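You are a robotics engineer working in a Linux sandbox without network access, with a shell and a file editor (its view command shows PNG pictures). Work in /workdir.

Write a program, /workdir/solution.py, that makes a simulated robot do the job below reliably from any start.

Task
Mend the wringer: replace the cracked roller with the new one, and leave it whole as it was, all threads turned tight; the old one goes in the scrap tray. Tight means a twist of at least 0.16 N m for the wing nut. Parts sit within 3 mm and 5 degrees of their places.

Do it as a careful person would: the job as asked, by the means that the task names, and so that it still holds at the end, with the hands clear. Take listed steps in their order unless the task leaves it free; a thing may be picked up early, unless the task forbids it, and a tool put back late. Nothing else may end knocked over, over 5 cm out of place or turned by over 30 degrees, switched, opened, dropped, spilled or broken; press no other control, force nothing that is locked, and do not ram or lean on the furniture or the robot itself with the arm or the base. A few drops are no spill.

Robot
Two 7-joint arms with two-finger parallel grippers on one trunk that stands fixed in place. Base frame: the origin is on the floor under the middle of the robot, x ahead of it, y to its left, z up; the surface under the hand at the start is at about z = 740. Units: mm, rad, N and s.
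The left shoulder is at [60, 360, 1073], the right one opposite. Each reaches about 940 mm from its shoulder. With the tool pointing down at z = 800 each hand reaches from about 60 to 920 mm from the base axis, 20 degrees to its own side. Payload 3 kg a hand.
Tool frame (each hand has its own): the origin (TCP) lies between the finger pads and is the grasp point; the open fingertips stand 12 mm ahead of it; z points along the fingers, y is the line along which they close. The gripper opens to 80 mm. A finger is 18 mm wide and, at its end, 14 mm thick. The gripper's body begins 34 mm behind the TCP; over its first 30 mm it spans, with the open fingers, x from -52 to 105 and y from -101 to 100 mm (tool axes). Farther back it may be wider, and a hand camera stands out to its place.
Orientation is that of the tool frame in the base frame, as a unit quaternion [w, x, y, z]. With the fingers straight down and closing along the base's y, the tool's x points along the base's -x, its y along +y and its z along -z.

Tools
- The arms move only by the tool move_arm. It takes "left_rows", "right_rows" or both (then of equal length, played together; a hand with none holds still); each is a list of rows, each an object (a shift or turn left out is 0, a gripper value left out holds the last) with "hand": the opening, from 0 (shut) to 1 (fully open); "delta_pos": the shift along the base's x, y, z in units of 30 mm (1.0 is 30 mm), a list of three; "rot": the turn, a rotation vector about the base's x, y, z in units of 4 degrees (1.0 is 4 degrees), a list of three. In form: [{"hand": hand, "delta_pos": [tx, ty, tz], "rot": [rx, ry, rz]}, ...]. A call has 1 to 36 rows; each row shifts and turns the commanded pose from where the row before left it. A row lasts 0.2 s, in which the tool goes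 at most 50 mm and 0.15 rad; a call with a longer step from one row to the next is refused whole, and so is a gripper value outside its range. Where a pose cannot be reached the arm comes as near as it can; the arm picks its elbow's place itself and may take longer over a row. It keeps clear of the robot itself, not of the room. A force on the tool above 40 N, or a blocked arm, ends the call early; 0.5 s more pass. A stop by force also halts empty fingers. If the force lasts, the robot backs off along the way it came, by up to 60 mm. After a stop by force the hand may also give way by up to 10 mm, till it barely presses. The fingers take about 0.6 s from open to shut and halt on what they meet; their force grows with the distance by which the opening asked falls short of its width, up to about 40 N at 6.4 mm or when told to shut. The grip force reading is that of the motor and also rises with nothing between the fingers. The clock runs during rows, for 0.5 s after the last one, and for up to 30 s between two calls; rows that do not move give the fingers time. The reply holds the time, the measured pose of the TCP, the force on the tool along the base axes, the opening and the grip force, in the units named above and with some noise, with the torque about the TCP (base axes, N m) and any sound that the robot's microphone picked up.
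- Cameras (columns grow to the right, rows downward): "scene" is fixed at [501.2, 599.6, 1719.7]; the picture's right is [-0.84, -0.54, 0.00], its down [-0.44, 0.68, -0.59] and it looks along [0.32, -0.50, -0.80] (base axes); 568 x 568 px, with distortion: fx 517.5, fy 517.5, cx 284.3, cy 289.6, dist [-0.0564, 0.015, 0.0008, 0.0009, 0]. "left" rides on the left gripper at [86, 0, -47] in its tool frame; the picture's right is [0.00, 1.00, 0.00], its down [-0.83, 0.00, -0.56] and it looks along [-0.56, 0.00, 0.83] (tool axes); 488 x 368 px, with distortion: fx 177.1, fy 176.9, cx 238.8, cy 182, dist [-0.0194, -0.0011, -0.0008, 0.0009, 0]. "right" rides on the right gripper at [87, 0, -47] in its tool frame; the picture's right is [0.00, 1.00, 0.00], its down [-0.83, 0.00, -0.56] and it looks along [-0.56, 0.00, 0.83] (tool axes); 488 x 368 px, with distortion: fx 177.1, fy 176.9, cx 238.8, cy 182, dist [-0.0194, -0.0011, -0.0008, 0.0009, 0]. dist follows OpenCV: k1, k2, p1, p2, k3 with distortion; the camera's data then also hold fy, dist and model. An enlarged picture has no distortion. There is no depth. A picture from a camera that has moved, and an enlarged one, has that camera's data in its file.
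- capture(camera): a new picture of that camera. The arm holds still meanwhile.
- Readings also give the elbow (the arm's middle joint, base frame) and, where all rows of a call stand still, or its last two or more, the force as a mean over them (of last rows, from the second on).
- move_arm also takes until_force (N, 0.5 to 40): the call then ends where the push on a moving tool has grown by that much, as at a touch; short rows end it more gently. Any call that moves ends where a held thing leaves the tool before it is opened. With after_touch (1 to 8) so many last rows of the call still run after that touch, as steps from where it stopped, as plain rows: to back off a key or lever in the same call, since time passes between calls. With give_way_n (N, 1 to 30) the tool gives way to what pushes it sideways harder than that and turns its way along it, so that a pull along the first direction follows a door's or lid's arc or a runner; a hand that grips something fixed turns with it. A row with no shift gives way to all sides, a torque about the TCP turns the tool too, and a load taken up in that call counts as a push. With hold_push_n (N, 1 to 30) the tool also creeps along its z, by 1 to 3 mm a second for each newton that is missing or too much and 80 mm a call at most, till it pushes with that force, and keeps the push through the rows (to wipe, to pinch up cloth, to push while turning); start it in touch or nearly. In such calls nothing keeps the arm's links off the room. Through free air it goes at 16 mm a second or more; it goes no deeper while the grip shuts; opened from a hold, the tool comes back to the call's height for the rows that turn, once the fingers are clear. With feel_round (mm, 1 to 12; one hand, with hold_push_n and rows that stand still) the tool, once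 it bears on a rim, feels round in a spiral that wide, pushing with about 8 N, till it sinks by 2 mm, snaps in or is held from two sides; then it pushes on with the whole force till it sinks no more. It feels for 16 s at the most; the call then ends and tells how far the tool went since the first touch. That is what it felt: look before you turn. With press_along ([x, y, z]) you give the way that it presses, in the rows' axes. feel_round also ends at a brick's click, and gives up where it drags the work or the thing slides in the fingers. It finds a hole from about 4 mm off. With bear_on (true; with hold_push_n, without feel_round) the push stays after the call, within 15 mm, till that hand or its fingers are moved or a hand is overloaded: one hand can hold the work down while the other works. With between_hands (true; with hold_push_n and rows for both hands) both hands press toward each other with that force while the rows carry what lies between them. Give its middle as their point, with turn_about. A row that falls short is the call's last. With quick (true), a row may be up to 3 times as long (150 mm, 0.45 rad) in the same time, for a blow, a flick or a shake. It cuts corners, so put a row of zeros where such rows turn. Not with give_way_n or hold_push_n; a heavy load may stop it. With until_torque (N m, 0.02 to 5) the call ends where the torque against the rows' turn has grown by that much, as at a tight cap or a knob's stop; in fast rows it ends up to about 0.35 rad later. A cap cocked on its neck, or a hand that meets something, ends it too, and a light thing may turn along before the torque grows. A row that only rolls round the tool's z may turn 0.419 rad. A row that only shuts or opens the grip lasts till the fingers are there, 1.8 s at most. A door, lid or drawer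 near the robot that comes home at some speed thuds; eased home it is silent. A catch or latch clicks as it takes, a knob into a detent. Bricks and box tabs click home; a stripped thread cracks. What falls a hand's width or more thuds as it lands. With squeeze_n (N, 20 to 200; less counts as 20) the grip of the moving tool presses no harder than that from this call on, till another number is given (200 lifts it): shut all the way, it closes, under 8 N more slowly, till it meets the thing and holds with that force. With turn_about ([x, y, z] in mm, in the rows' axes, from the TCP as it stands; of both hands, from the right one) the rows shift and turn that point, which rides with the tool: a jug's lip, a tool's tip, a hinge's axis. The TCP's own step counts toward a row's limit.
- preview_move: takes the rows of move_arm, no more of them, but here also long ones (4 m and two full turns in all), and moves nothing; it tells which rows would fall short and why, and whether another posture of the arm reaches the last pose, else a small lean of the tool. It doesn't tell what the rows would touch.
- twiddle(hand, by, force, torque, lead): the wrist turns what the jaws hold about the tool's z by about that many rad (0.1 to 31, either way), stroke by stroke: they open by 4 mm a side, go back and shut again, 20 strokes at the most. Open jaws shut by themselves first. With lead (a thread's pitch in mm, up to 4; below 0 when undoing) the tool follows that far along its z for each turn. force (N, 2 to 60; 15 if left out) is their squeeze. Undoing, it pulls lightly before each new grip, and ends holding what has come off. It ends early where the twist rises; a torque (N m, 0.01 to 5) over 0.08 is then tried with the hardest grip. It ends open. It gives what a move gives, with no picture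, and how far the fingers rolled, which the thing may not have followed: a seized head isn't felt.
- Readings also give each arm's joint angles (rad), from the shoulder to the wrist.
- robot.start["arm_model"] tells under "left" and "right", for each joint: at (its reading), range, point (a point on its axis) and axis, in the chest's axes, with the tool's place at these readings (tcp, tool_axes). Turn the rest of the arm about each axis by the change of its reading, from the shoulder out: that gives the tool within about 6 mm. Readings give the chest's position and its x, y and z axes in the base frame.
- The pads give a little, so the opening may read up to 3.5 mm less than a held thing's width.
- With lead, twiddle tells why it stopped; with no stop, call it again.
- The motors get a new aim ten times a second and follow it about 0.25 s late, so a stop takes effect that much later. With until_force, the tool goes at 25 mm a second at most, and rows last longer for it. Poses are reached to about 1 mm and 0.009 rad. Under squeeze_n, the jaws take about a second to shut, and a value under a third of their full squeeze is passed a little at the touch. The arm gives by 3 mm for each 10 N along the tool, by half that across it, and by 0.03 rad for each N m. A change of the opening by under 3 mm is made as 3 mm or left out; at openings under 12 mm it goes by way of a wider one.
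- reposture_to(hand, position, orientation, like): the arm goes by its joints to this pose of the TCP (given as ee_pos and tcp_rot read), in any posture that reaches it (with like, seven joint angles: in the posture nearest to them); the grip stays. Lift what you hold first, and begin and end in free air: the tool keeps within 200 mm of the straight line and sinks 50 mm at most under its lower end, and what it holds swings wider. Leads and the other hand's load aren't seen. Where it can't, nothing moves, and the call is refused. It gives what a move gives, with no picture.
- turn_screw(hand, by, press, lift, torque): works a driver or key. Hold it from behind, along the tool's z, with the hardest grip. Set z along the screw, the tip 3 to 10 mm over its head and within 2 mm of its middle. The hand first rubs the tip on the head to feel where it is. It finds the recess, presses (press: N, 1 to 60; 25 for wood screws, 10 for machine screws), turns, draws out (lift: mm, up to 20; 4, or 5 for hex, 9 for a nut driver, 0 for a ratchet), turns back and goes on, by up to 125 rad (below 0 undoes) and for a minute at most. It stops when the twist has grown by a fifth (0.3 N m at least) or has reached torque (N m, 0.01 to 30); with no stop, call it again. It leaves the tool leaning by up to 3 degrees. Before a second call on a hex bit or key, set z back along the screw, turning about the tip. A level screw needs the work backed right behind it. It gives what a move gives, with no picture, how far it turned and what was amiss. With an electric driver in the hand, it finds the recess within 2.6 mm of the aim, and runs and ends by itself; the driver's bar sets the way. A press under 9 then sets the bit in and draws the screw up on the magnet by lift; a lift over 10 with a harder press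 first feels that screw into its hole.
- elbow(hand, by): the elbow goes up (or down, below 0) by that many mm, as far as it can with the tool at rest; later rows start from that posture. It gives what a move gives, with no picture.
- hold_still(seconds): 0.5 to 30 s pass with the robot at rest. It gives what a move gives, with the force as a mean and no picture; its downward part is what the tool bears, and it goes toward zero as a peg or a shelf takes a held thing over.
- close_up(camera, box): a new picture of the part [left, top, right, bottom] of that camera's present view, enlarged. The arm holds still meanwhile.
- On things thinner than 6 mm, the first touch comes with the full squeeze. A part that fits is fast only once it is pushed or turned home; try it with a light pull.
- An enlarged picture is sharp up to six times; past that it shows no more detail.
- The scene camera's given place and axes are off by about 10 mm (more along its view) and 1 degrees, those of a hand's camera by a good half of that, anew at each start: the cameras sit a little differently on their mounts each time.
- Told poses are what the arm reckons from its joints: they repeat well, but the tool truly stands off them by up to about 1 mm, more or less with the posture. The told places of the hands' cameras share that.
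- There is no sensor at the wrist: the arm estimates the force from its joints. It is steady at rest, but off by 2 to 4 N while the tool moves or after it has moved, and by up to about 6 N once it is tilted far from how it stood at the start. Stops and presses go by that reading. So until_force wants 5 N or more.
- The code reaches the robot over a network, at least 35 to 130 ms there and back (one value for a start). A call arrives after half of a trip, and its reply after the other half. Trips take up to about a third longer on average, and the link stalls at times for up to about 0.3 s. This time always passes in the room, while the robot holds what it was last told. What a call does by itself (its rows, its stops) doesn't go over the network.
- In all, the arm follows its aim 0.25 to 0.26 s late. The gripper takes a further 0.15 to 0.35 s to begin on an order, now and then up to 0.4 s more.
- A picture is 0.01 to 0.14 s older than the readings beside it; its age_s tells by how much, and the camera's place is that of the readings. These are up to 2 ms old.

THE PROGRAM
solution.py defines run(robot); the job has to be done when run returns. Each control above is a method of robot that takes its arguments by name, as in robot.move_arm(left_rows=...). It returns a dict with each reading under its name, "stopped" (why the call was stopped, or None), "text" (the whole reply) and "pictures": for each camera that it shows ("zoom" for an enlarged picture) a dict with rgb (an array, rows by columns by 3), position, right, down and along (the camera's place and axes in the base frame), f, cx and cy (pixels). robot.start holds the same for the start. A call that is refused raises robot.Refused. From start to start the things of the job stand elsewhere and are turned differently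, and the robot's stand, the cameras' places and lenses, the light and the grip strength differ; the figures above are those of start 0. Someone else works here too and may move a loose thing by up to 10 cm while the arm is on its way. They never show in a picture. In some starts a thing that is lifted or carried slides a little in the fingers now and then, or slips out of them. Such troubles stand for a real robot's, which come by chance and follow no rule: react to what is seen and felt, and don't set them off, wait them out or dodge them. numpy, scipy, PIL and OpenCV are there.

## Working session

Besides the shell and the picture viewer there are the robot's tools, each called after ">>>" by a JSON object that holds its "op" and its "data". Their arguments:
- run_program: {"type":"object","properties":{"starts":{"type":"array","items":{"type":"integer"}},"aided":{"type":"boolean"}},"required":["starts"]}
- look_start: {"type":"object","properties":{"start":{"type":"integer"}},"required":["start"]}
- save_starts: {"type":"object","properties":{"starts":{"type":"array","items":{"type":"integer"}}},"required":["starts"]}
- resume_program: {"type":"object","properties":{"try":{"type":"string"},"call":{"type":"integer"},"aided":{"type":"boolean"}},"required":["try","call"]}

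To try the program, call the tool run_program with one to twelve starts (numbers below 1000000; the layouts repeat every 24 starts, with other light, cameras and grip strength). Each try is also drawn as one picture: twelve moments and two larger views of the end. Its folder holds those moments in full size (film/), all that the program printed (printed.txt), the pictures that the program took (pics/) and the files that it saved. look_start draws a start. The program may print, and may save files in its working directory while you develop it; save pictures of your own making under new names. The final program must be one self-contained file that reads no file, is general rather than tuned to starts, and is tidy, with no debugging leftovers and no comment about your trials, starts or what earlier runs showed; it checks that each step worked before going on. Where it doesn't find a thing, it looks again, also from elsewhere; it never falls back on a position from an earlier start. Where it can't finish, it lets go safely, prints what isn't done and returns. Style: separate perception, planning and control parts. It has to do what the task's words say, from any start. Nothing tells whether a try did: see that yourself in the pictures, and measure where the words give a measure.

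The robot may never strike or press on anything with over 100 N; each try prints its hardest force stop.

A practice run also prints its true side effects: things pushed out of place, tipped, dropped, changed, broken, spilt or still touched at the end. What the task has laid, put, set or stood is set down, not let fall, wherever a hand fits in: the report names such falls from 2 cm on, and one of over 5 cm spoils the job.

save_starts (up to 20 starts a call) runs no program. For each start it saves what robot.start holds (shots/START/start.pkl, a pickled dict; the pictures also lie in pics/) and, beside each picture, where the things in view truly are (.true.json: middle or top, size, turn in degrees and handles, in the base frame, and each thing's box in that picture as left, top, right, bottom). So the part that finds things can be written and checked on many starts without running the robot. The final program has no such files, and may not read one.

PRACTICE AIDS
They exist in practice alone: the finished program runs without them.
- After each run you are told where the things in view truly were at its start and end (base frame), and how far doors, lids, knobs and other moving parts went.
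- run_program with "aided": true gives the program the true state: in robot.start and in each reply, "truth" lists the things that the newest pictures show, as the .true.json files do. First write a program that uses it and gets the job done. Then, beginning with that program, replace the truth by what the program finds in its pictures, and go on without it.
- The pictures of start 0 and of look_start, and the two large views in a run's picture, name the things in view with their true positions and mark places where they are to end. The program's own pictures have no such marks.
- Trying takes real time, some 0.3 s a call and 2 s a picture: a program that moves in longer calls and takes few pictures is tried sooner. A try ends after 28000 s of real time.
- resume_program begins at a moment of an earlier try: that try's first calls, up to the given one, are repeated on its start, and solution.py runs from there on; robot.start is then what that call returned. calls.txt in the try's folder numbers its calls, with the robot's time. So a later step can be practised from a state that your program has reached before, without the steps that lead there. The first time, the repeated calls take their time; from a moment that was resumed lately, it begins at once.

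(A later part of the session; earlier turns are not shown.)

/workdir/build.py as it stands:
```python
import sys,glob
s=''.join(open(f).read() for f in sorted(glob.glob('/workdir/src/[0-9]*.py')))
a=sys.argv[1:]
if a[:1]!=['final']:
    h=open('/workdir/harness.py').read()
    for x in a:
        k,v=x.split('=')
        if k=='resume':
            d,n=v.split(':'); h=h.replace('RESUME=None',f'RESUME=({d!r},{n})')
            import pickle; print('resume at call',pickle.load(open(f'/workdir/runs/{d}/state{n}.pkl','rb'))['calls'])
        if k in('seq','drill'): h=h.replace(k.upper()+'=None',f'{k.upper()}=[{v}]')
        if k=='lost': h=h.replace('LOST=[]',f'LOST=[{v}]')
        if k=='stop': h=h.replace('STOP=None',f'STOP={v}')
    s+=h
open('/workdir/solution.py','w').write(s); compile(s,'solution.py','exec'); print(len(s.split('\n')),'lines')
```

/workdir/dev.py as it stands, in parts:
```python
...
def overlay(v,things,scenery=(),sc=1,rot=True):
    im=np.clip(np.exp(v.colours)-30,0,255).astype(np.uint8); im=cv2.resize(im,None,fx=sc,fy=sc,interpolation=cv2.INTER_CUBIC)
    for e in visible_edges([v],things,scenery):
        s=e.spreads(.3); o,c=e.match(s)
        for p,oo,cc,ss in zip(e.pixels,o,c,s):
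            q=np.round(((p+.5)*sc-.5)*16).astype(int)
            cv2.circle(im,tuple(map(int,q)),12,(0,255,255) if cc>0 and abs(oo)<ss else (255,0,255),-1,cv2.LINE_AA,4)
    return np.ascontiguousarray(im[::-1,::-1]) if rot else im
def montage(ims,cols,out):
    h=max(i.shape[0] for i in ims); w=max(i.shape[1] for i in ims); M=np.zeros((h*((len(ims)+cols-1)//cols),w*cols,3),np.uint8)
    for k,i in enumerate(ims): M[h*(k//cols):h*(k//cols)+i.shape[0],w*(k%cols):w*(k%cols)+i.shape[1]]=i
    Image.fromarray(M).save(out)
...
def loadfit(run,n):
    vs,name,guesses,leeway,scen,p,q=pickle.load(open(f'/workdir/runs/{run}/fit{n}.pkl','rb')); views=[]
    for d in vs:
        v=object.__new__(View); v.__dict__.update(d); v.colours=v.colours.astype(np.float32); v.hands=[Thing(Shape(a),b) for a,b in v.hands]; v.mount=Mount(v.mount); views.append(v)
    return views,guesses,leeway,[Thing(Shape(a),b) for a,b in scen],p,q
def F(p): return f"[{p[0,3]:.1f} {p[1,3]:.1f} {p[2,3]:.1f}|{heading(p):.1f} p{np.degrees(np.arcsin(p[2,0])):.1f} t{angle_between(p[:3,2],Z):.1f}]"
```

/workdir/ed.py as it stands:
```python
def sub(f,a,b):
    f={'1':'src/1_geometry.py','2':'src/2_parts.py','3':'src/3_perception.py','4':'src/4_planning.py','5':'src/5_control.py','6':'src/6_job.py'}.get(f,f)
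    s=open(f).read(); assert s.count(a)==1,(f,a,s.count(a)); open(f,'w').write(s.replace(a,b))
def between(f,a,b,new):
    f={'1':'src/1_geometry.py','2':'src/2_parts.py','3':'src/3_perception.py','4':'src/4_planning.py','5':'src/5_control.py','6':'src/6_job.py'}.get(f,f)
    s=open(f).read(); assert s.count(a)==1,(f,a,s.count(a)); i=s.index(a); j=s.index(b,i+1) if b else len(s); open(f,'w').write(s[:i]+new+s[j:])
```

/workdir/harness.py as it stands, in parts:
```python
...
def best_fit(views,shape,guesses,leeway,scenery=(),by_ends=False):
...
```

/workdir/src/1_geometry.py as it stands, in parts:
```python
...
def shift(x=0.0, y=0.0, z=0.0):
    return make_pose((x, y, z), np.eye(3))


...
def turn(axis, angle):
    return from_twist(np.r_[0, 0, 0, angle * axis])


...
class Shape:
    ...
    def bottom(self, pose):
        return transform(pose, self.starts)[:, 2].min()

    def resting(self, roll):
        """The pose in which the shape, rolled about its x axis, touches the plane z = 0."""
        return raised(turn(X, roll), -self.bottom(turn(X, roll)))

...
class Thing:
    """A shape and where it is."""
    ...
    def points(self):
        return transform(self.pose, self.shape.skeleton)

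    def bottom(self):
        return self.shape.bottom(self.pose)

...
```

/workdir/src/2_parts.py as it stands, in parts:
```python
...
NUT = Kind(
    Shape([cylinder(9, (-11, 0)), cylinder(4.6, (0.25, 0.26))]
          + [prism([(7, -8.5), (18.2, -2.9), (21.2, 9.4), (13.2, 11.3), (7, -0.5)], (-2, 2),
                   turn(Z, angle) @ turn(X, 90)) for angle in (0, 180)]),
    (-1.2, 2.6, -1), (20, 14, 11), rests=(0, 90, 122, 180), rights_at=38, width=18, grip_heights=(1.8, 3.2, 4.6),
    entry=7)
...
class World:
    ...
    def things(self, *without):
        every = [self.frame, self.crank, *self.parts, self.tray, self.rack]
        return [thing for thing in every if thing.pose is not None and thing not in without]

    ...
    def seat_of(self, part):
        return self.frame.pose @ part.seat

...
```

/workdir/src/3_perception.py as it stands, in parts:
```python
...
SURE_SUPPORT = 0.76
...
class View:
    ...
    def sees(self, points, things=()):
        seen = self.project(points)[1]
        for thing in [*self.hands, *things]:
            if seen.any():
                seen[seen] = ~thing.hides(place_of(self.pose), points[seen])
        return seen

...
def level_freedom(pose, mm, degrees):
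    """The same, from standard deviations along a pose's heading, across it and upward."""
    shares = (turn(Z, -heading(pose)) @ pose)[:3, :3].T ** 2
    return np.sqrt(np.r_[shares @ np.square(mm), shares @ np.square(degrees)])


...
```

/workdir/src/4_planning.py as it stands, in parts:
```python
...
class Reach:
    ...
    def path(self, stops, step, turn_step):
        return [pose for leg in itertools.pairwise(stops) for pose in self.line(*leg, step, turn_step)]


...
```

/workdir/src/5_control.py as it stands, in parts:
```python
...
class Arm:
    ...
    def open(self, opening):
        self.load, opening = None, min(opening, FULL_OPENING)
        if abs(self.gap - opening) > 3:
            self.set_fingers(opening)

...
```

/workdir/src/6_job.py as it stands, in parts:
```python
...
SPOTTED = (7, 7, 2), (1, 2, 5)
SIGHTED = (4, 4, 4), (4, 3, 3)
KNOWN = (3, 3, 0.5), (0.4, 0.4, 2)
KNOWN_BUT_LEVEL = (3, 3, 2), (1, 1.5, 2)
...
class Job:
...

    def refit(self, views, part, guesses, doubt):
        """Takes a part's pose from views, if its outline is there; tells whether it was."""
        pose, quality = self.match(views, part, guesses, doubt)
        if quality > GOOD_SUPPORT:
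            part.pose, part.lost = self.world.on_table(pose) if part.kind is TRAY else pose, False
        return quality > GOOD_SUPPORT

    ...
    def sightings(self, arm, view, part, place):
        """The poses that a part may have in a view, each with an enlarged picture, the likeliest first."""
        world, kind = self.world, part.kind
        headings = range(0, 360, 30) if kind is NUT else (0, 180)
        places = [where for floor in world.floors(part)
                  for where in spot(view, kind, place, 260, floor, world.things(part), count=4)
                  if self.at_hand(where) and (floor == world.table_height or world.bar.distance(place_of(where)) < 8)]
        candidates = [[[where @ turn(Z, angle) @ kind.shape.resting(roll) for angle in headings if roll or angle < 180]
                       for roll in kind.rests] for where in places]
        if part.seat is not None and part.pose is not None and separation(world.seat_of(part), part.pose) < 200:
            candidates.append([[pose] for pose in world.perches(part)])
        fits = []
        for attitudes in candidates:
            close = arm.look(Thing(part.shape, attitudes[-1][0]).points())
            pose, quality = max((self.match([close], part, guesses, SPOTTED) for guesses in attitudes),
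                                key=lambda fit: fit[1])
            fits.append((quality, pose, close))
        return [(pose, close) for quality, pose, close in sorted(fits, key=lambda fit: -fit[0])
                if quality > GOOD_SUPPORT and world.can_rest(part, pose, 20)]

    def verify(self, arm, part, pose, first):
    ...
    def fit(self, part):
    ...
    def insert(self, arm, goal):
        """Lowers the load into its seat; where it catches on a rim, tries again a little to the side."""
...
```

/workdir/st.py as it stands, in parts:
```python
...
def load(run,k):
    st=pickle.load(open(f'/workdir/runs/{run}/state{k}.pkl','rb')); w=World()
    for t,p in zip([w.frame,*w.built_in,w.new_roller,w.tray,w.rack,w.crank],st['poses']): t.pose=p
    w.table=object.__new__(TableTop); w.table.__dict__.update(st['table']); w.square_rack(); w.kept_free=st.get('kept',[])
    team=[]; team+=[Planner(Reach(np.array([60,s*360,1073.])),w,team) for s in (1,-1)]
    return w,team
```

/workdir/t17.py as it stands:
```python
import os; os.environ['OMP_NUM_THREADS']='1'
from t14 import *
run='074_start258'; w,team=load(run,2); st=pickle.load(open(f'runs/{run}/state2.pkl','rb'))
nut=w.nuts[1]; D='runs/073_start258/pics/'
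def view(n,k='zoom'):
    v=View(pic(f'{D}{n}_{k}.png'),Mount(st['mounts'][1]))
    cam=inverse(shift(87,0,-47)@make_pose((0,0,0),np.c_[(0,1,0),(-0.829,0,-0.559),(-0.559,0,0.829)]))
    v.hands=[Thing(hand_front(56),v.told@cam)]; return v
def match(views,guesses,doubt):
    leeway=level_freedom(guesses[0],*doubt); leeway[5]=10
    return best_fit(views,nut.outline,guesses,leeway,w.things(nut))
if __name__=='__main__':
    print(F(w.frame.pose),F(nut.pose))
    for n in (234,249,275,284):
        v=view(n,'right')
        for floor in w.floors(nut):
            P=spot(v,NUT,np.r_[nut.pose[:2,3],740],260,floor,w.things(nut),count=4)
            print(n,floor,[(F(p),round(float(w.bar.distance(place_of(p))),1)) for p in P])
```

```bash
cd /workdir; cat > t20.py <<'E'
from t17 import *
import sys
true=pickle.load(open('/tmp/leanpose.pkl','rb'))
for name,L in (('t6',((7,7,3),(6,6,5))),('t10',((7,7,3),(10,10,5))),('t14',((7,7,3),(14,14,5)))):
  for base,bn in ((shift(707.6,-182.9,913.9)@turn(Z,100)@NUT.shape.resting(0),'spot'),(w.seat_of(nut),'perch')):
    for roll in (15,25,40,50,60):
        out=[]
        for n in (240,254,235,287):
            v=view(n); G=[base@turn(Z,a)@turn(X,roll) for a in range(0,360,30)]
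            p,q=match([v],G,L); out.append(f'{q:.2f}')
        print(name,bn,roll,out,flush=True)
E
timeout 550 python3 t20.py
```

```text
t6 spot 15 ['0.94', '0.90', '0.95', '0.88']
t6 spot 25 ['0.94', '0.91', '0.96', '0.88']
t6 spot 40 ['0.93', '0.60', '0.96', '0.88']
t6 spot 50 ['0.94', '0.58', '0.95', '0.58']
t6 spot 60 ['0.70', '0.47', '0.71', '0.49']
t6 perch 15 ['0.95', '0.93', '0.96', '0.88']
t6 perch 25 ['0.95', '0.89', '0.96', '0.89']
t6 perch 40 ['0.93', '0.58', '0.95', '0.88']
t6 perch 50 ['0.94', '0.91', '0.96', '0.88']
t6 perch 60 ['0.70', '0.48', '0.72', '0.40']
t10 spot 15 ['0.95', '0.91', '0.95', '0.88']
t10 spot 25 ['0.94', '0.92', '0.96', '0.88']
t10 spot 40 ['0.93', '0.91', '0.96', '0.88']
t10 spot 50 ['0.94', '0.91', '0.95', '0.60']
t10 spot 60 ['0.94', '0.58', '0.96', '0.89']
t10 perch 15 ['0.95', '0.92', '0.95', '0.79']
t10 perch 25 ['0.94', '0.91', '0.95', '0.89']
t10 perch 40 ['0.93', '0.91', '0.95', '0.88']
t10 perch 50 ['0.94', '0.90', '0.96', '0.88']
t10 perch 60 ['0.95', '0.90', '0.96', '0.88']
t14 spot 15 ['0.95', '0.90', '0.95', '0.89']
t14 spot 25 ['0.94', '0.90', '0.96', '0.88']
t14 spot 40 ['0.93', '0.91', '0.96', '0.88']
t14 spot 50 ['0.94', '0.90', '0.95', '0.88']
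t14 spot 60 ['0.94', '0.58', '0.96', '0.89']
t14 perch 15 ['0.95', '0.91', '0.95', '0.88']
t14 perch 25 ['0.95', '0.90', '0.95', '0.88']
t14 perch 40 ['0.93', '0.91', '0.95', '0.88']
t14 perch 50 ['0.94', '0.90', '0.95', '0.88']
t14 perch 60 ['0.71', '0.91', '0.73', '0.88']
```

```bash
cd /workdir; cat > t21.py <<'E'
import os; os.environ['OMP_NUM_THREADS']='1'
from dev import *
import re,random
cases=[]
for f in sorted(glob.glob('runs/0[5-7]*_start*/log.txt')):
    run=f.split('/')[1]; L=open(f).read().split('\n'); grp=[]
    for ln in L:
        m=re.match(r'  fit(\d+) sightings nut q=([\d.]+).* n(\d+) ',ln)
        if m:
            if int(m[3])==6: grp=[]; cases.append((run,grp))
            if int(m[3])>1 and cases: grp.append((int(m[1]),float(m[2])))
cases=[(r,g) for r,g in cases if g and os.path.exists(f'runs/{r}/fit{g[0][0]}.pkl')]
print(len(cases),sum(max(q for _,q in g)<0.76 for _,g in cases))
cases=[c for c in cases if max(q for _,q in c[1])<0.76]; random.seed(1); random.shuffle(cases)
out=[]
for run,g in cases[int(sys.argv[1])::2][:110]:
    views,guesses,leeway,scen,p,q=loadfit(run,g[0][0])
    G=[guesses[0]@turn(Z,a)@turn(X,45) for a in range(0,360,30)]
    lw=level_freedom(G[0],(7,7,3),(10,10,5)); lw[5]=10
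    p,q=best_fit(views,NUT.shape,G,lw,scen); out.append(q)
    if q>0.68: print(run,g[0][0],max(x for _,x in g),f'{q:.2f}',F(p),flush=True)
print(len(out),np.percentile(out,[50,90,97,100]))
E
(timeout 560 python3 t21.py 0 > /tmp/a0.txt &  timeout 560 python3 t21.py 1 > /tmp/a1.txt; wait); cat /tmp/a0.txt /tmp/a1.txt
```

```text
249 179
065_start209 173 0.46 0.72 [633.6 -413.2 748.9|179.8 p-22.6 t69.7]
90 [0.38 0.55 0.64 0.72]
249 179
069_start227 147 0.61 0.92 [623.7 -360.2 752.3|9.3 p22.4 t64.9]
89 [0.38 0.58 0.65 0.92]
```

```bash
cd /workdir; cat > t22.py <<'E'
import os; os.environ['OMP_NUM_THREADS']='1'
from dev import *
ims=[]
for run,n in (('065_start209',173),('069_start227',147)):
    views,guesses,leeway,scen,p,q=loadfit(run,n)
    G=[guesses[0]@turn(Z,a)@turn(X,45) for a in range(0,360,30)]
    lw=level_freedom(G[0],(7,7,3),(10,10,5)); lw[5]=10
    p,q=best_fit(views,NUT.shape,G,lw,scen); print(F(p),q,NUT.shape.bottom(p))
    ims+=[overlay(views[0],[],scen),overlay(views[0],[Thing(NUT.shape,p)],scen)]
montage(ims,2,'/tmp/m.png')
E
python3 t22.py; grep -n -A42 'fit147 ' runs/069_start227/log.txt | grep -v '^[0-9]*-  \.' | cut -c1-200; echo; grep -n -B22 -A42 'fit173 ' runs/065_start209/log.txt | grep -v '^[0-9]*-  \.' | cut -c1-200
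```

```text
[633.6 -413.2 748.9|179.8 p-22.6 t69.7] 0.7193221663955119 736.6745468857007
[623.7 -360.2 752.3|9.3 p22.4 t64.9] 0.9197225073661626 739.5189572224614
517:  fit147 sightings nut q=0.61 [623.6 -357.3 751.0|-2.1 p-0.5 r-0.0] from [622.8 -356.4 751.0|0.0 p0.0 r0.0] n6 0.3s
518-  fit148 sightings nut q=0.58 [626.3 -357.3 748.9|8.4 p24.1 r65.7] from [622.8 -356.4 749.0|0.0 p0.0 r90.0] n12 0.6s
519-  fit149 sightings nut q=0.60 [625.5 -362.6 751.0|-179.8 p12.1 r56.3] from [622.8 -356.4 747.7|0.0 p0.0 r58.0] n12 0.6s
520-  fit150 sightings nut q=0.56 [609.4 -358.8 752.9|14.0 p0.4 r0.5] from [622.8 -356.4 751.3|0.0 p0.0 r0.0] n12 0.7s
522-  fit151 <genexpr> nut q=0.98 [597.9 -201.9 750.7|-121.0 p-0.3 r-0.2] from [599.9 -201.7 746.8|-121.1 p0.1 r0.4] n1 0.1s
523-  fit152 <genexpr> nut q=0.93 [598.2 -201.7 750.4|-121.1 p-0.3 r-0.1] from [597.9 -201.9 750.7|-121.0 p-0.3 r-0.2] n1 0.1s
524-  fit153 <genexpr> nut q=0.97 [597.9 -201.8 750.5|-121.0 p-0.3 r-0.2] from [597.9 -201.9 750.7|-121.0 p-0.3 r-0.2] n1 0.1s
527-  fit154 confirm nut q=0.96 [598.0 -201.8 750.3|-121.0 p-0.2 r0.0] from [597.9 -201.9 751.1|-121.0 p-0.3 r-0.0] n1 0.1s
533-  fit155 inspect_grip nut q=0.96 [598.1 -200.9 775.1|-121.2 p-0.2 r-0.2] from [597.2 -201.8 775.2|-120.9 p-0.2 r0.1] n3 0.4s
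535-Setback (screw on the right wing nut): the right wing nut slipped out of the fingers.
539-  fit156 sightings nut q=0.47 [642.0 -319.4 750.7|177.3 p1.7 r-0.3] from [639.2 -322.8 751.0|40.0 p0.0 r0.0] n6 0.4s
540-  fit157 sightings nut q=0.43 [645.7 -321.2 751.1|-164.9 p1.2 r88.8] from [639.2 -322.8 749.0|40.0 p0.0 r90.0] n12 0.7s
541-  fit158 sightings nut q=0.49 [633.0 -318.7 747.1|-12.5 p-20.3 r51.5] from [639.2 -322.8 747.7|40.0 p0.0 r58.0] n12 0.7s
542-  fit159 sightings nut q=0.46 [627.3 -313.2 749.1|5.8 p-0.3 r0.0] from [639.2 -322.8 751.3|40.0 p0.0 r0.0] n12 0.9s
543-  fit160 sightings nut q=0.49 [676.2 -320.2 750.9|177.8 p-0.0 r-1.4] from [675.2 -322.8 751.0|140.0 p0.0 r0.0] n6 0.4s
544-  fit161 sightings nut q=0.43 [675.0 -322.5 749.1|20.0 p1.9 r88.1] from [675.2 -322.8 749.0|140.0 p0.0 r90.0] n12 0.8s
545-  fit162 sightings nut q=0.53 [681.0 -324.2 739.5|-3.9 p-7.3 r56.9] from [675.2 -322.8 747.7|140.0 p0.0 r58.0] n12 0.8s
546-  fit163 sightings nut q=0.47 [674.2 -321.9 751.3|-1.8 p-0.2 r0.0] from [675.2 -322.8 751.3|140.0 p0.0 r0.0] n12 0.9s
547-  fit164 sightings nut q=0.35 [490.9 -344.7 751.0|-98.7 p-0.3 r-0.1] from [491.2 -344.8 751.0|140.0 p0.0 r0.0] n6 0.6s
548-  fit165 sightings nut q=0.40 [497.8 -330.1 746.6|-69.6 p9.8 r80.2] from [491.2 -344.8 749.0|140.0 p0.0 r90.0] n12 0.9s
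549-  fit166 sightings nut q=0.38 [493.9 -341.1 744.5|-167.8 p-4.2 r58.5] from [491.2 -344.8 747.7|140.0 p0.0 r58.0] n12 0.9s
550-  fit167 sightings nut q=0.42 [493.5 -340.5 751.3|-46.0 p1.3 r-0.0] from [491.2 -344.8 751.3|140.0 p0.0 r0.0] n12 1.0s
551-  fit168 sightings nut q=0.93 [596.8 -197.8 747.8|-110.9 p-0.2 r0.4] from [597.2 -198.8 751.0|100.0 p0.0 r0.0] n6 0.5s
552-  fit169 sightings nut q=0.37 [601.4 -189.3 748.2|-174.6 p24.3 r65.5] from [597.2 -198.8 749.0|100.0 p0.0 r90.0] n12 1.0s
553-  fit170 sightings nut q=0.66 [596.6 -197.7 748.4|79.3 p20.3 r47.9] from [597.2 -198.8 747.7|100.0 p0.0 r58.0] n12 0.9s
554-  fit171 sightings nut q=0.45 [595.9 -197.8 749.8|-100.0 p0.2 r-1.5] from [597.2 -198.8 751.3|100.0 p0.0 r0.0] n12 1.0s
555-  fit172 sightings nut q=0.24 [726.3 -130.5 922.9|84.1 p3.6 r-0.9] from [719.8 -134.4 925.9|90.0 p0.1 r-0.1] n1 0.1s
556-  fit173 sightings nut q=0.30 [719.4 -129.4 936.6|103.4 p3.7 r0.8] from [719.8 -134.4 932.9|90.0 p0.1 r-0.1] n1 0.0s
557-  fit174 sightings nut q=0.41 [714.1 -147.2 925.5|154.7 p2.4 r0.6] from [719.8 -134.4 925.9|150.0 p-0.0 r-0.1] n1 0.1s
558-  fit175 sightings nut q=0.37 [723.6 -125.0 935.1|156.6 p-5.3 r0.3] from [719.8 -134.4 932.9|150.0 p-0.0 r-0.1] n1 0.0s
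559-  fit176 sightings nut q=0.41 [724.2 -124.4 921.7|-146.8 p-3.8 r-0.0] from [719.8 -134.4 925.9|-150.0 p-0.1 r-0.0] n1 0.1s

569-  fit160 inspect_grip nut q=0.34 [628.2 -557.6 786.0|-155.4 p6.0 r21.6] from [628.1 -557.4 784.0|180.0 p-9.3 r25.0] n3 0.4s
577-  fit161 sightings nut q=0.95 [631.6 -565.8 748.7|89.0 p0.6 r-1.0] from [628.1 -563.4 751.1|80.0 p0.0 r0.0] n6 0.6s
578-  fit162 sightings nut q=0.33 [627.1 -557.9 747.8|171.6 p16.5 r73.4] from [628.1 -563.4 749.1|80.0 p0.0 r90.0] n12 1.1s
579-  fit163 sightings nut q=0.58 [635.8 -565.7 741.2|89.9 p1.7 r56.8] from [628.1 -563.4 747.8|80.0 p0.0 r58.0] n12 1.0s
580-  fit164 sightings nut q=0.42 [626.6 -565.7 746.7|58.0 p-1.8 r-0.9] from [628.1 -563.4 751.4|80.0 p0.0 r0.0] n12 1.1s
581-  fit165 sightings nut q=0.31 [693.5 -335.7 751.4|149.0 p1.4 r-1.0] from [680.1 -343.4 751.1|40.0 p0.0 r0.0] n6 0.4s
582-  fit166 sightings nut q=0.50 [682.0 -340.0 749.6|-144.8 p-39.9 r49.9] from [680.1 -343.4 749.1|40.0 p0.0 r90.0] n12 0.8s
583-  fit167 sightings nut q=0.41 [678.7 -351.1 743.1|-3.0 p19.4 r52.0] from [680.1 -343.4 747.8|40.0 p0.0 r58.0] n12 0.7s
584-  fit168 sightings nut q=0.37 [672.2 -342.7 751.5|-147.4 p-0.5 r-0.3] from [680.1 -343.4 751.4|40.0 p0.0 r0.0] n12 0.9s
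585-  fit169 sightings nut q=0.32 [603.2 -405.5 751.0|54.3 p0.0 r0.0] from [602.1 -405.4 751.1|60.0 p0.0 r0.0] n6 0.5s
586-  fit170 sightings nut q=0.36 [583.5 -403.0 749.4|159.8 p-9.5 r80.4] from [602.1 -405.4 749.1|60.0 p0.0 r90.0] n12 0.8s
587-  fit171 sightings nut q=0.31 [603.1 -406.9 747.1|-6.0 p12.4 r55.3] from [602.1 -405.4 747.8|60.0 p0.0 r58.0] n12 0.8s
588-  fit172 sightings nut q=0.50 [572.4 -414.8 749.1|107.9 p0.8 r-0.3] from [602.1 -405.4 751.4|60.0 p0.0 r0.0] n12 0.9s
589:  fit173 sightings nut q=0.45 [628.9 -413.9 751.4|5.1 p3.1 r0.0] from [630.1 -419.4 751.1|0.0 p0.0 r0.0] n6 0.4s
590-  fit174 sightings nut q=0.42 [631.4 -418.3 749.1|179.6 p-3.0 r87.0] from [630.1 -419.4 749.1|0.0 p0.0 r90.0] n12 0.6s
591-  fit175 sightings nut q=0.46 [621.5 -413.6 752.5|167.6 p2.4 r57.3] from [630.1 -419.4 747.8|0.0 p0.0 r58.0] n12 0.6s
592-  fit176 sightings nut q=0.43 [627.7 -418.3 752.4|176.8 p-1.5 r0.8] from [630.1 -419.4 751.4|0.0 p0.0 r0.0] n12 0.8s
594-  fit177 <genexpr> nut q=0.94 [629.9 -565.9 751.5|88.8 p0.1 r-0.2] from [631.6 -565.8 748.7|89.0 p0.6 r-1.0] n1 0.2s
597-  fit178 confirm nut q=0.97 [630.3 -565.3 750.8|88.8 p0.0 r-0.0] from [629.9 -565.9 751.1|88.8 p0.1 r0.0] n1 0.1s
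603-  fit179 inspect_grip nut q=0.96 [629.5 -564.6 775.8|89.0 p-0.0 r-0.0] from [629.2 -565.6 775.3|88.7 p0.1 r-0.0] n3 0.5s
605-  fit180 inspect_grip nut q=0.96 [718.3 -234.9 950.1|-169.3 p0.7 r0.2] from [718.4 -234.8 950.1|-169.3 p0.1 r-0.2] n3 0.4s
616-  fit181 take_hold nut q=0.95 [719.8 -234.7 932.6|-79.1 p-0.0 r0.1] from [720.2 -234.6 931.7|-79.2 p0.0 r0.0] n6 1.3s
```

View /tmp/m.png

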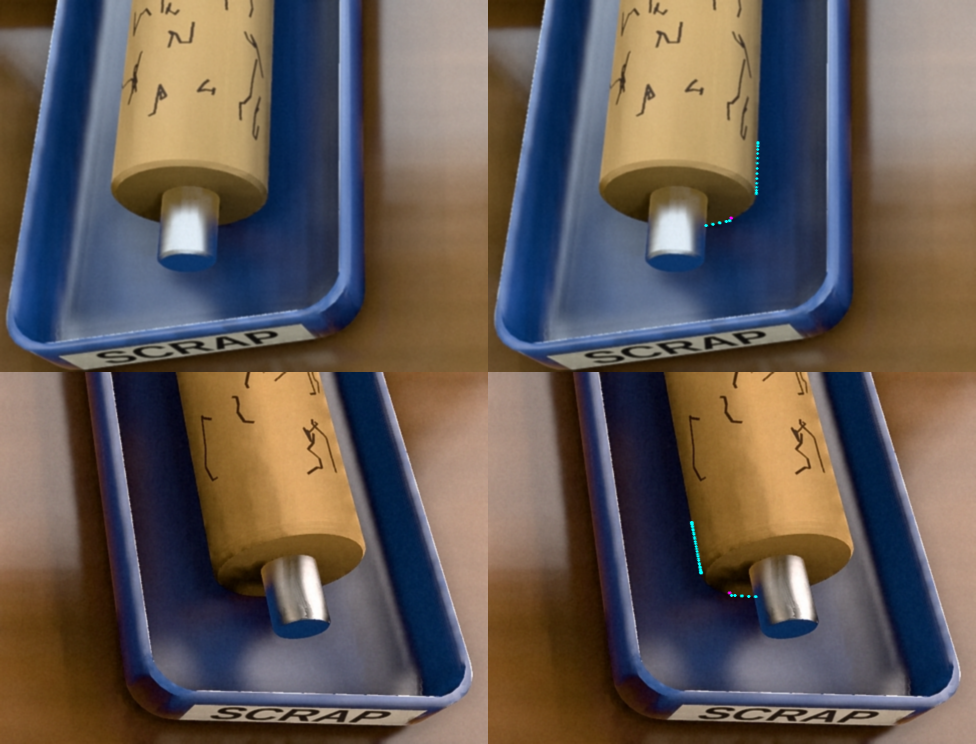

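```bash
cd /workdir; python3 - <<'E'
import sys; sys.path.insert(0,'/workdir')
from ed import *
sub('6','''SIGHTED = (4, 4, 4), (4, 3, 3)
''','''LEANING = (7, 7, 3), (10, 10, 5)
SIGHTED = (4, 4, 4), (4, 3, 3)
''')
sub('6','''            pose, quality = max((self.match([close], part, guesses, SPOTTED) for guesses in attitudes),
                                key=lambda fit: fit[1])
            fits.append((quality, pose, close))
''','''            pose, quality = max((self.match([close], part, guesses, SPOTTED) for guesses in attitudes),
                                key=lambda fit: fit[1])
            if kind is NUT and quality < SURE_SUPPORT:
                pose, quality = self.match_leaning(close, part, attitudes[0][0]) or (pose, quality)
            fits.append((quality, pose, close))
''')
sub('6','''    def refit(self, views, part, guesses, doubt):
''','''    def match_leaning(self, view, nut, upright):
        """The pose and support of a nut that leans on something; None unless that fits well and is in plain view."""
        guesses = [upright @ turn(Z, angle) @ turn(X, 45) for angle in range(0, 360, 30)]
        pose, quality = self.match([view], nut, guesses, LEANING)
        shown = view.sees(Thing(nut.shape, pose).points(), self.world.things(nut)).mean()
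        return (pose, quality) if quality > SURE_SUPPORT and shown > 0.7 else None

    def refit(self, views, part, guesses, doubt):
''')
import pickle
st=pickle.load(open('runs/074_start258/state2.pkl','rb')); st['calls']=198
pickle.dump(st,open('runs/074_start258/state2.pkl','wb'))
E
python3 build.py resume=074_start258:2 lost=1 stop=4; sed -n 170,200p runs/073_start258/calls.txt | tr '\n' ';'; grep -n 'STEP\|Setback' runs/074_start258/log.txt
```

```text
resume at call 198
2384 lines
170 275.2 s move_arm;171 277.4 s move_arm;172 278.1 s move_arm;173 279.9 s move_arm;174 282.2 s move_arm;175 283.7 s move_arm;176 285.9 s move_arm;177 286.7 s move_arm;178 288.0 s move_arm;179 290.2 s move_arm;180 291.2 s move_arm;181 291.9 s move_arm;182 293.5 s move_arm;183 295.7 s move_arm;184 296.5 s move_arm;185 297.8 s move_arm;186 300.0 s move_arm;187 301.0 s move_arm;188 301.7 s move_arm;189 302.9 s move_arm;190 305.1 s move_arm;191 305.8 s move_arm;192 307.2 s move_arm;193 309.4 s move_arm;194 310.3 s move_arm;195 311.6 s move_arm;196 313.2 s move_arm;197 314.5 s move_arm;198 316.1 s move_arm;199 316.2 s preview_move;200 321.4 s move_arm;1:STEP 0 find the wringer call 0 t=0.0
45:STEP 1 take off the left wing nut call 46 t=64.9
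124:STEP 2 take off the right wing nut call 124 t=194.0
```

>>> {"op": "resume_program", "data": {"try": "073_start258", "call": 198}}

```text
start 258: the program ran to its end; ended at 441 s after 62 calls; force stops 0; side effects: none; picture: runs/075_start258/film.png
truly, at the start (base frame, mm): new roller middle [574.0, 314.0, 762.0], turned 87.0 degrees; bearing yoke middle [720.0, -50.0, 875.0], turned -90.0 degrees; pressure bar middle [720.0, -50.0, 906.0], turned -90.0 degrees; wing nut middle [720.0, 84.0, 926.0], turned -90.0 degrees; wing nut middle [720.0, -184.0, 926.0], turned -90.0 degrees; cracked roller middle [720.0, -50.0, 844.0], turned -90.0 degrees; scrap top [795.0, -366.0, 744.0], turned -5.0 degrees; wringer crank middle [720.0, -68.0, 797.0], turned to 0.0 degrees (shut 0.0, open 360.0)
truly, at the end (base frame, mm): new roller middle [574.0, 314.0, 762.0], turned 87.0 degrees; bearing yoke middle [720.0, -50.0, 875.0], turned -90.0 degrees; pressure bar middle [761.0, -555.0, 748.0], turned 180.0 degrees; wing nut middle [724.0, 413.0, 751.0], turned -150.0 degrees; wing nut middle [616.0, -243.0, 751.0], turned 30.0 degrees; cracked roller middle [719.0, -50.0, 844.0], turned -90.0 degrees; scrap top [795.0, -366.0, 744.0], turned -5.0 degrees; scrap tray middle [795.0, -366.0, 752.0], turned -5.0 degrees
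truly, parts that move: wringer crank turns from 0 (shut) to 360 (open) degrees: 0 at the start, 0 to 0 on the way, 0 at the end
Setback (take off the pressure bar): stopped in row 8 (right hand): the held thing left the tool; the commanded pose is now the measured one.
Setback (backing off): the pressure bar slipped out of the fingers.
The wringer is mended.
```

```bash
cd /workdir; grep -v '^  \.' runs/075_start258/log.txt | cut -c1-170 | awk '!/sightings/ || /q=0.[6-9]/'; grep '^  \.' runs/075_start258/log.txt | head -16 | cut -c1-170
```

```text
STEP 2 take off the right wing nut call 198 t=316.1
  preview ['stopped', 'every row is in reach', 'pictures'] every row is in reach
  fit5 sightings nut q=0.69 [960.5 -227.1 746.0|-5.9 p-36.5 r46.6] from [969.6 -233.9 750.9|0.0 p0.0 r45.0] n12 0.8s
  fit6 sightings nut q=0.68 [762.6 -199.9 749.0|174.7 p0.3 r0.9] from [777.6 -203.9 750.9|20.0 p0.0 r0.0] n6 0.4s
  fit15 sightings nut q=0.60 [727.1 -306.1 756.3|4.6 p23.1 r57.4] from [717.6 -289.9 750.9|140.0 p0.0 r45.0] n12 0.7s
  fit27 sightings nut q=0.95 [707.0 -184.6 926.4|-63.3 p12.4 r31.0] from [719.6 -183.9 925.8|89.9 p0.1 r45.1] n12 1.4s
  fit28 <genexpr> nut q=0.94 [705.1 -184.7 927.9|-62.6 p11.7 r31.0] from [707.0 -184.6 926.4|-63.3 p12.4 r31.0] n1 0.2s
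  fit29 <genexpr> nut q=0.96 [706.9 -184.6 926.5|-62.8 p11.8 r31.0] from [705.1 -184.7 927.9|-62.6 p11.7 r31.0] n1 0.1s
  fit30 <genexpr> nut q=0.91 [705.4 -183.8 925.9|-63.1 p11.7 r30.8] from [705.1 -184.7 927.9|-62.6 p11.7 r31.0] n1 0.1s
  fit31 confirm nut q=0.97 [705.5 -183.8 925.6|116.8 p-11.9 r-30.7] from [705.1 -184.7 927.9|117.4 p-11.7 r-31.0] n1 0.1s
  fit32 inspect_grip nut q=0.98 [705.9 -184.4 952.3|119.5 p-12.7 r-28.9] from [707.3 -183.1 949.3|116.8 p-11.9 r-30.8] n3 0.4s
  fit33 inspect_grip nut q=0.92 [617.5 -244.0 781.9|30.3 p-0.5 r0.9] from [617.7 -243.7 781.8|30.2 p-0.1 r1.2] n3 0.4s
  fit34 confirm nut q=0.95 [615.9 -243.2 750.7|30.1 p0.2 r0.2] from [617.2 -243.3 750.9|29.9 p0.0 r0.0] n1 0.1s
   done [615.9 -243.2 750.7|30.1 p0.2 r0.2] truth []
STEP 3 take off the pressure bar call 224 t=378.5
  fit35 confirm bar q=0.99 [720.0 -50.0 906.2|90.3 p-0.1 r0.0] from [719.7 -49.9 905.9|89.9 p0.1 r0.1] n1 0.1s
Setback (take off the pressure bar): stopped in row 8 (right hand): the held thing left the tool; the commanded pose is now the measured one.
Setback (backing off): the pressure bar slipped out of the fingers.
  fit44 sightings bar q=0.99 [719.8 -49.9 906.2|89.9 p-0.1 r0.6] from [719.7 -49.9 905.9|89.9 p0.1 r0.1] n1 0.1s
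  fit45 sightings bar q=0.92 [717.8 -51.3 908.0|89.6 p-0.3 r1.2] from [719.7 -49.9 917.9|89.9 p-5.5 r0.1] n1 0.1s
  fit46 sightings bar q=0.99 [719.5 -51.1 906.5|90.3 p0.3 r1.0] from [719.7 -49.9 917.9|89.9 p5.6 r0.1] n1 0.1s
  fit48 <genexpr> bar q=0.94 [719.9 -50.8 906.1|90.3 p0.2 r0.9] from [719.8 -49.9 906.2|89.9 p-0.1 r0.6] n1 0.1s
  fit49 <genexpr> bar q=0.99 [719.6 -50.9 906.3|90.2 p0.2 r0.9] from [719.9 -50.8 906.1|90.3 p0.2 r0.9] n1 0.1s
  fit50 <genexpr> bar q=0.90 [719.8 -50.8 906.8|90.3 p0.1 r1.0] from [719.9 -50.8 906.1|90.3 p0.2 r0.9] n1 0.1s
  fit51 confirm bar q=0.99 [720.3 -50.0 906.2|90.2 p-0.1 r0.1] from [719.7 -49.9 905.9|89.9 p0.1 r0.1] n1 0.1s
  fit52 inspect_grip bar q=0.99 [719.9 -49.1 948.6|90.1 p0.1 r0.0] from [720.0 -49.1 948.7|90.1 p-0.1 r0.1] n5 0.4s
  fit53 inspect_grip bar q=1.00 [760.7 -556.0 777.7|0.2 p0.3 r-0.1] from [760.7 -556.1 777.8|0.2 p0.1 r-0.1] n5 0.4s
  fit54 confirm bar q=0.99 [761.0 -555.2 749.0|-0.2 p-0.4 r-0.0] from [761.0 -555.2 747.9|-0.1 p0.0 r0.0] n1 0.1s
   done [761.0 -555.2 749.0|-0.2 p-0.4 r-0.0] truth []
The wringer is mended.
  .200 t321 r n23 [ 652.1 -187.8  978. ] y-0.1 F[ 0.1  0.1 -0.7] Tz0.01 g54.2 j7=0.30 
  .208 t342 r n13 [ 706.3 -198.9 1032.6] y70.0 F[-0.3  0.  -0.8] Tz0.05 g54.2 j7=-0.88 
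  .210 t348 r n1 [ 706.3 -198.9 1032.6] y70.0 F[-0.2 -0.1 -0.9] Tz0.05 g40.2 j7=-0.88 
  .211 t352 r n14 [ 666.4 -190.5  987.2] y124.5 F[-0.2 -0.1  0.6] Tz0.00 g40.2 j7=-1.32 
  .213 t353 r n4 [ 687.6 -186.3  953.9] y123.9 F[-2.   0.1  0.4] Tz0.00 g40.2 j7=-1.18 
  .214 t357 r n13 [ 705.3 -184.   926.9] y123.9 F[1.1 0.6 0.6] Tz0.01 g40.2 j7=-1.13 
  .215 t358 r n1 [ 704.1 -183.5  928.7] y123.7 F[-5.1  1.2  4.9] Tz0.00 g17.2 j7=-1.13 
  .216 t361 r n12 [ 705.1 -183.6  951.9] y123.9 F[0.5 0.1 0.7] Tz0.05 g17.2 j7=-1.21 
  .218 t371 r n33 [ 618.9 -243.   781.5] y27.3 F[-0.9  0.5  0.9] Tz0.09 g17.2 j7=-0.24 
  .220 t372 r n2 [ 618.3 -242.4  781.4] y26.8 F[-0.6  0.   0.5] Tz0.07 g17.2 j7=-0.23 
  .221 t376 r n15 [ 618.8 -242.4  751.9] y26.8 F[-0.7  1.2  0.3] Tz0.08 g17.2 j7=-0.23 stopped in row 13 (right hand): the force on the tool changed by as much as was ask
  .222 t377 r n1 [ 618.8 -242.3  751.9] y26.8 F[-0.7  1.4  0.4] Tz0.09 g29.2 j7=-0.23 
  .223 t378 r n6 [ 618.6 -243.1  821.2] y26.8 F[-0.7 -0.2 -0.1] Tz0.08 g29.2 j7=-0.24 
  .225 t382 r n1 [ 618.7 -242.7  821.3] y26.9 F[-0.2 -0.2 -0.2] Tz0.05 g56.2 j7=-0.24 
  .226 t385 r n13 [719.7 -49.8 980.9] y89.9 F[-0.8  0.6  0.5] Tz0.18 g56.2 j7=-1.04 
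  .228 t386 r n4 [720.1 -50.2 942.7] y90.3 F[-2.5  0.1  0.1] Tz0.10 g56.2 j7=-1.04 
```

View /workdir/runs/075_start258/film.png

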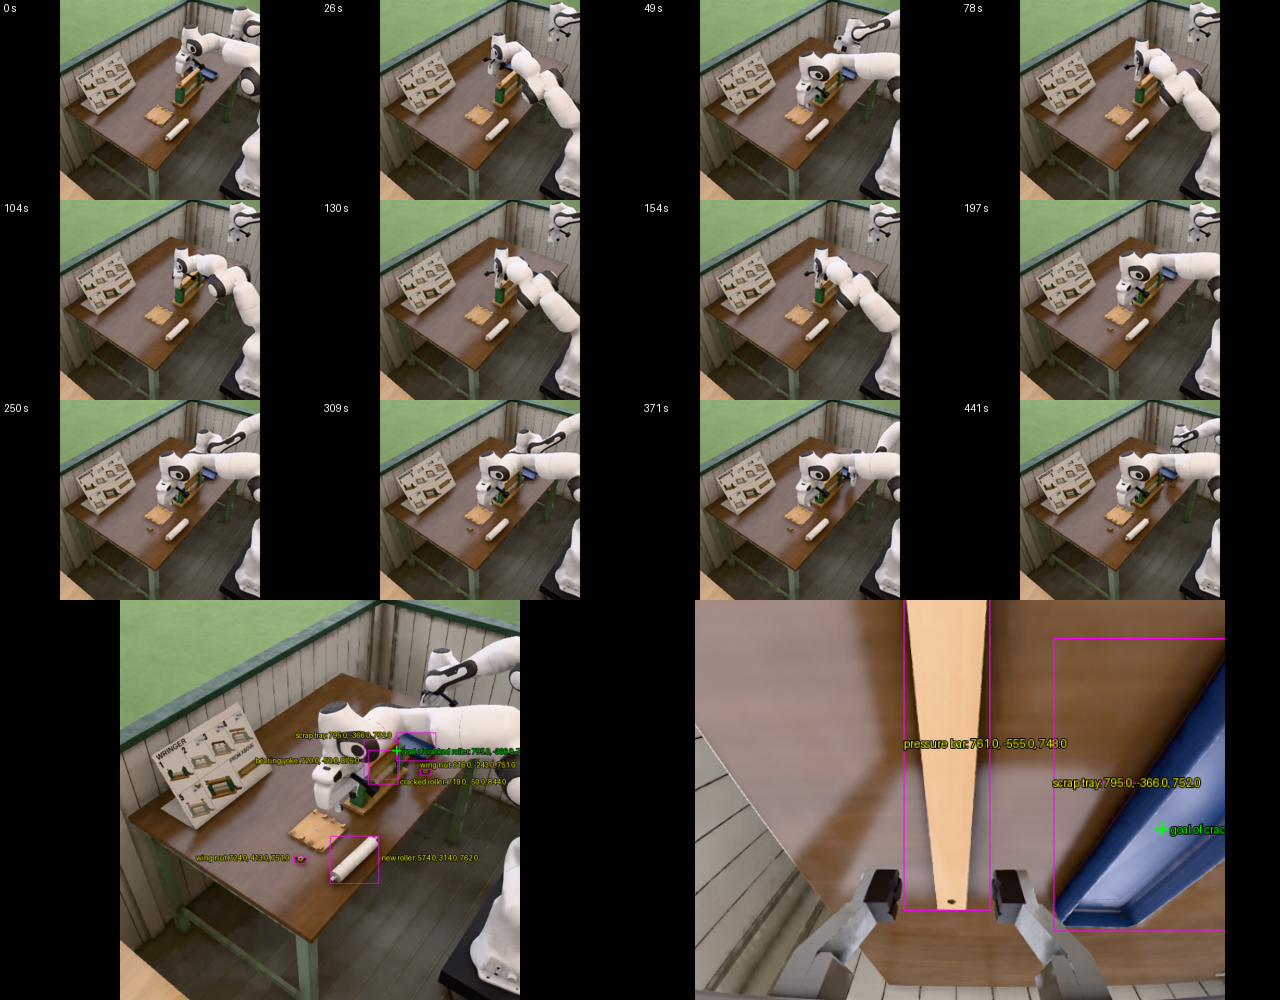

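```bash
cd /workdir; python3 build.py final; python3 lint.py; cp -r src old/src_v18; cp solution.py old/final_v18.py; diff old/final_v17.py solution.py
```

```text
2266 lines
[]
1519a1520
> LEANING = (7, 7, 3), (10, 10, 5)
1714a1716,1722
>     def match_leaning(self, view, nut, upright):
>         """The pose and support of a nut that leans on something; None unless that fits well and is in plain view."""
>         guesses = [upright @ turn(Z, angle) @ turn(X, 45) for angle in range(0, 360, 30)]
>         pose, quality = self.match([view], nut, guesses, LEANING)
>         shown = view.sees(Thing(nut.shape, pose).points(), self.world.things(nut)).mean()
>         return (pose, quality) if quality > SURE_SUPPORT and shown > 0.7 else None
> 
1761a1770,1771
>             if kind is NUT and quality < SURE_SUPPORT:
>                 pose, quality = self.match_leaning(close, part, attitudes[0][0]) or (pose, quality)
```

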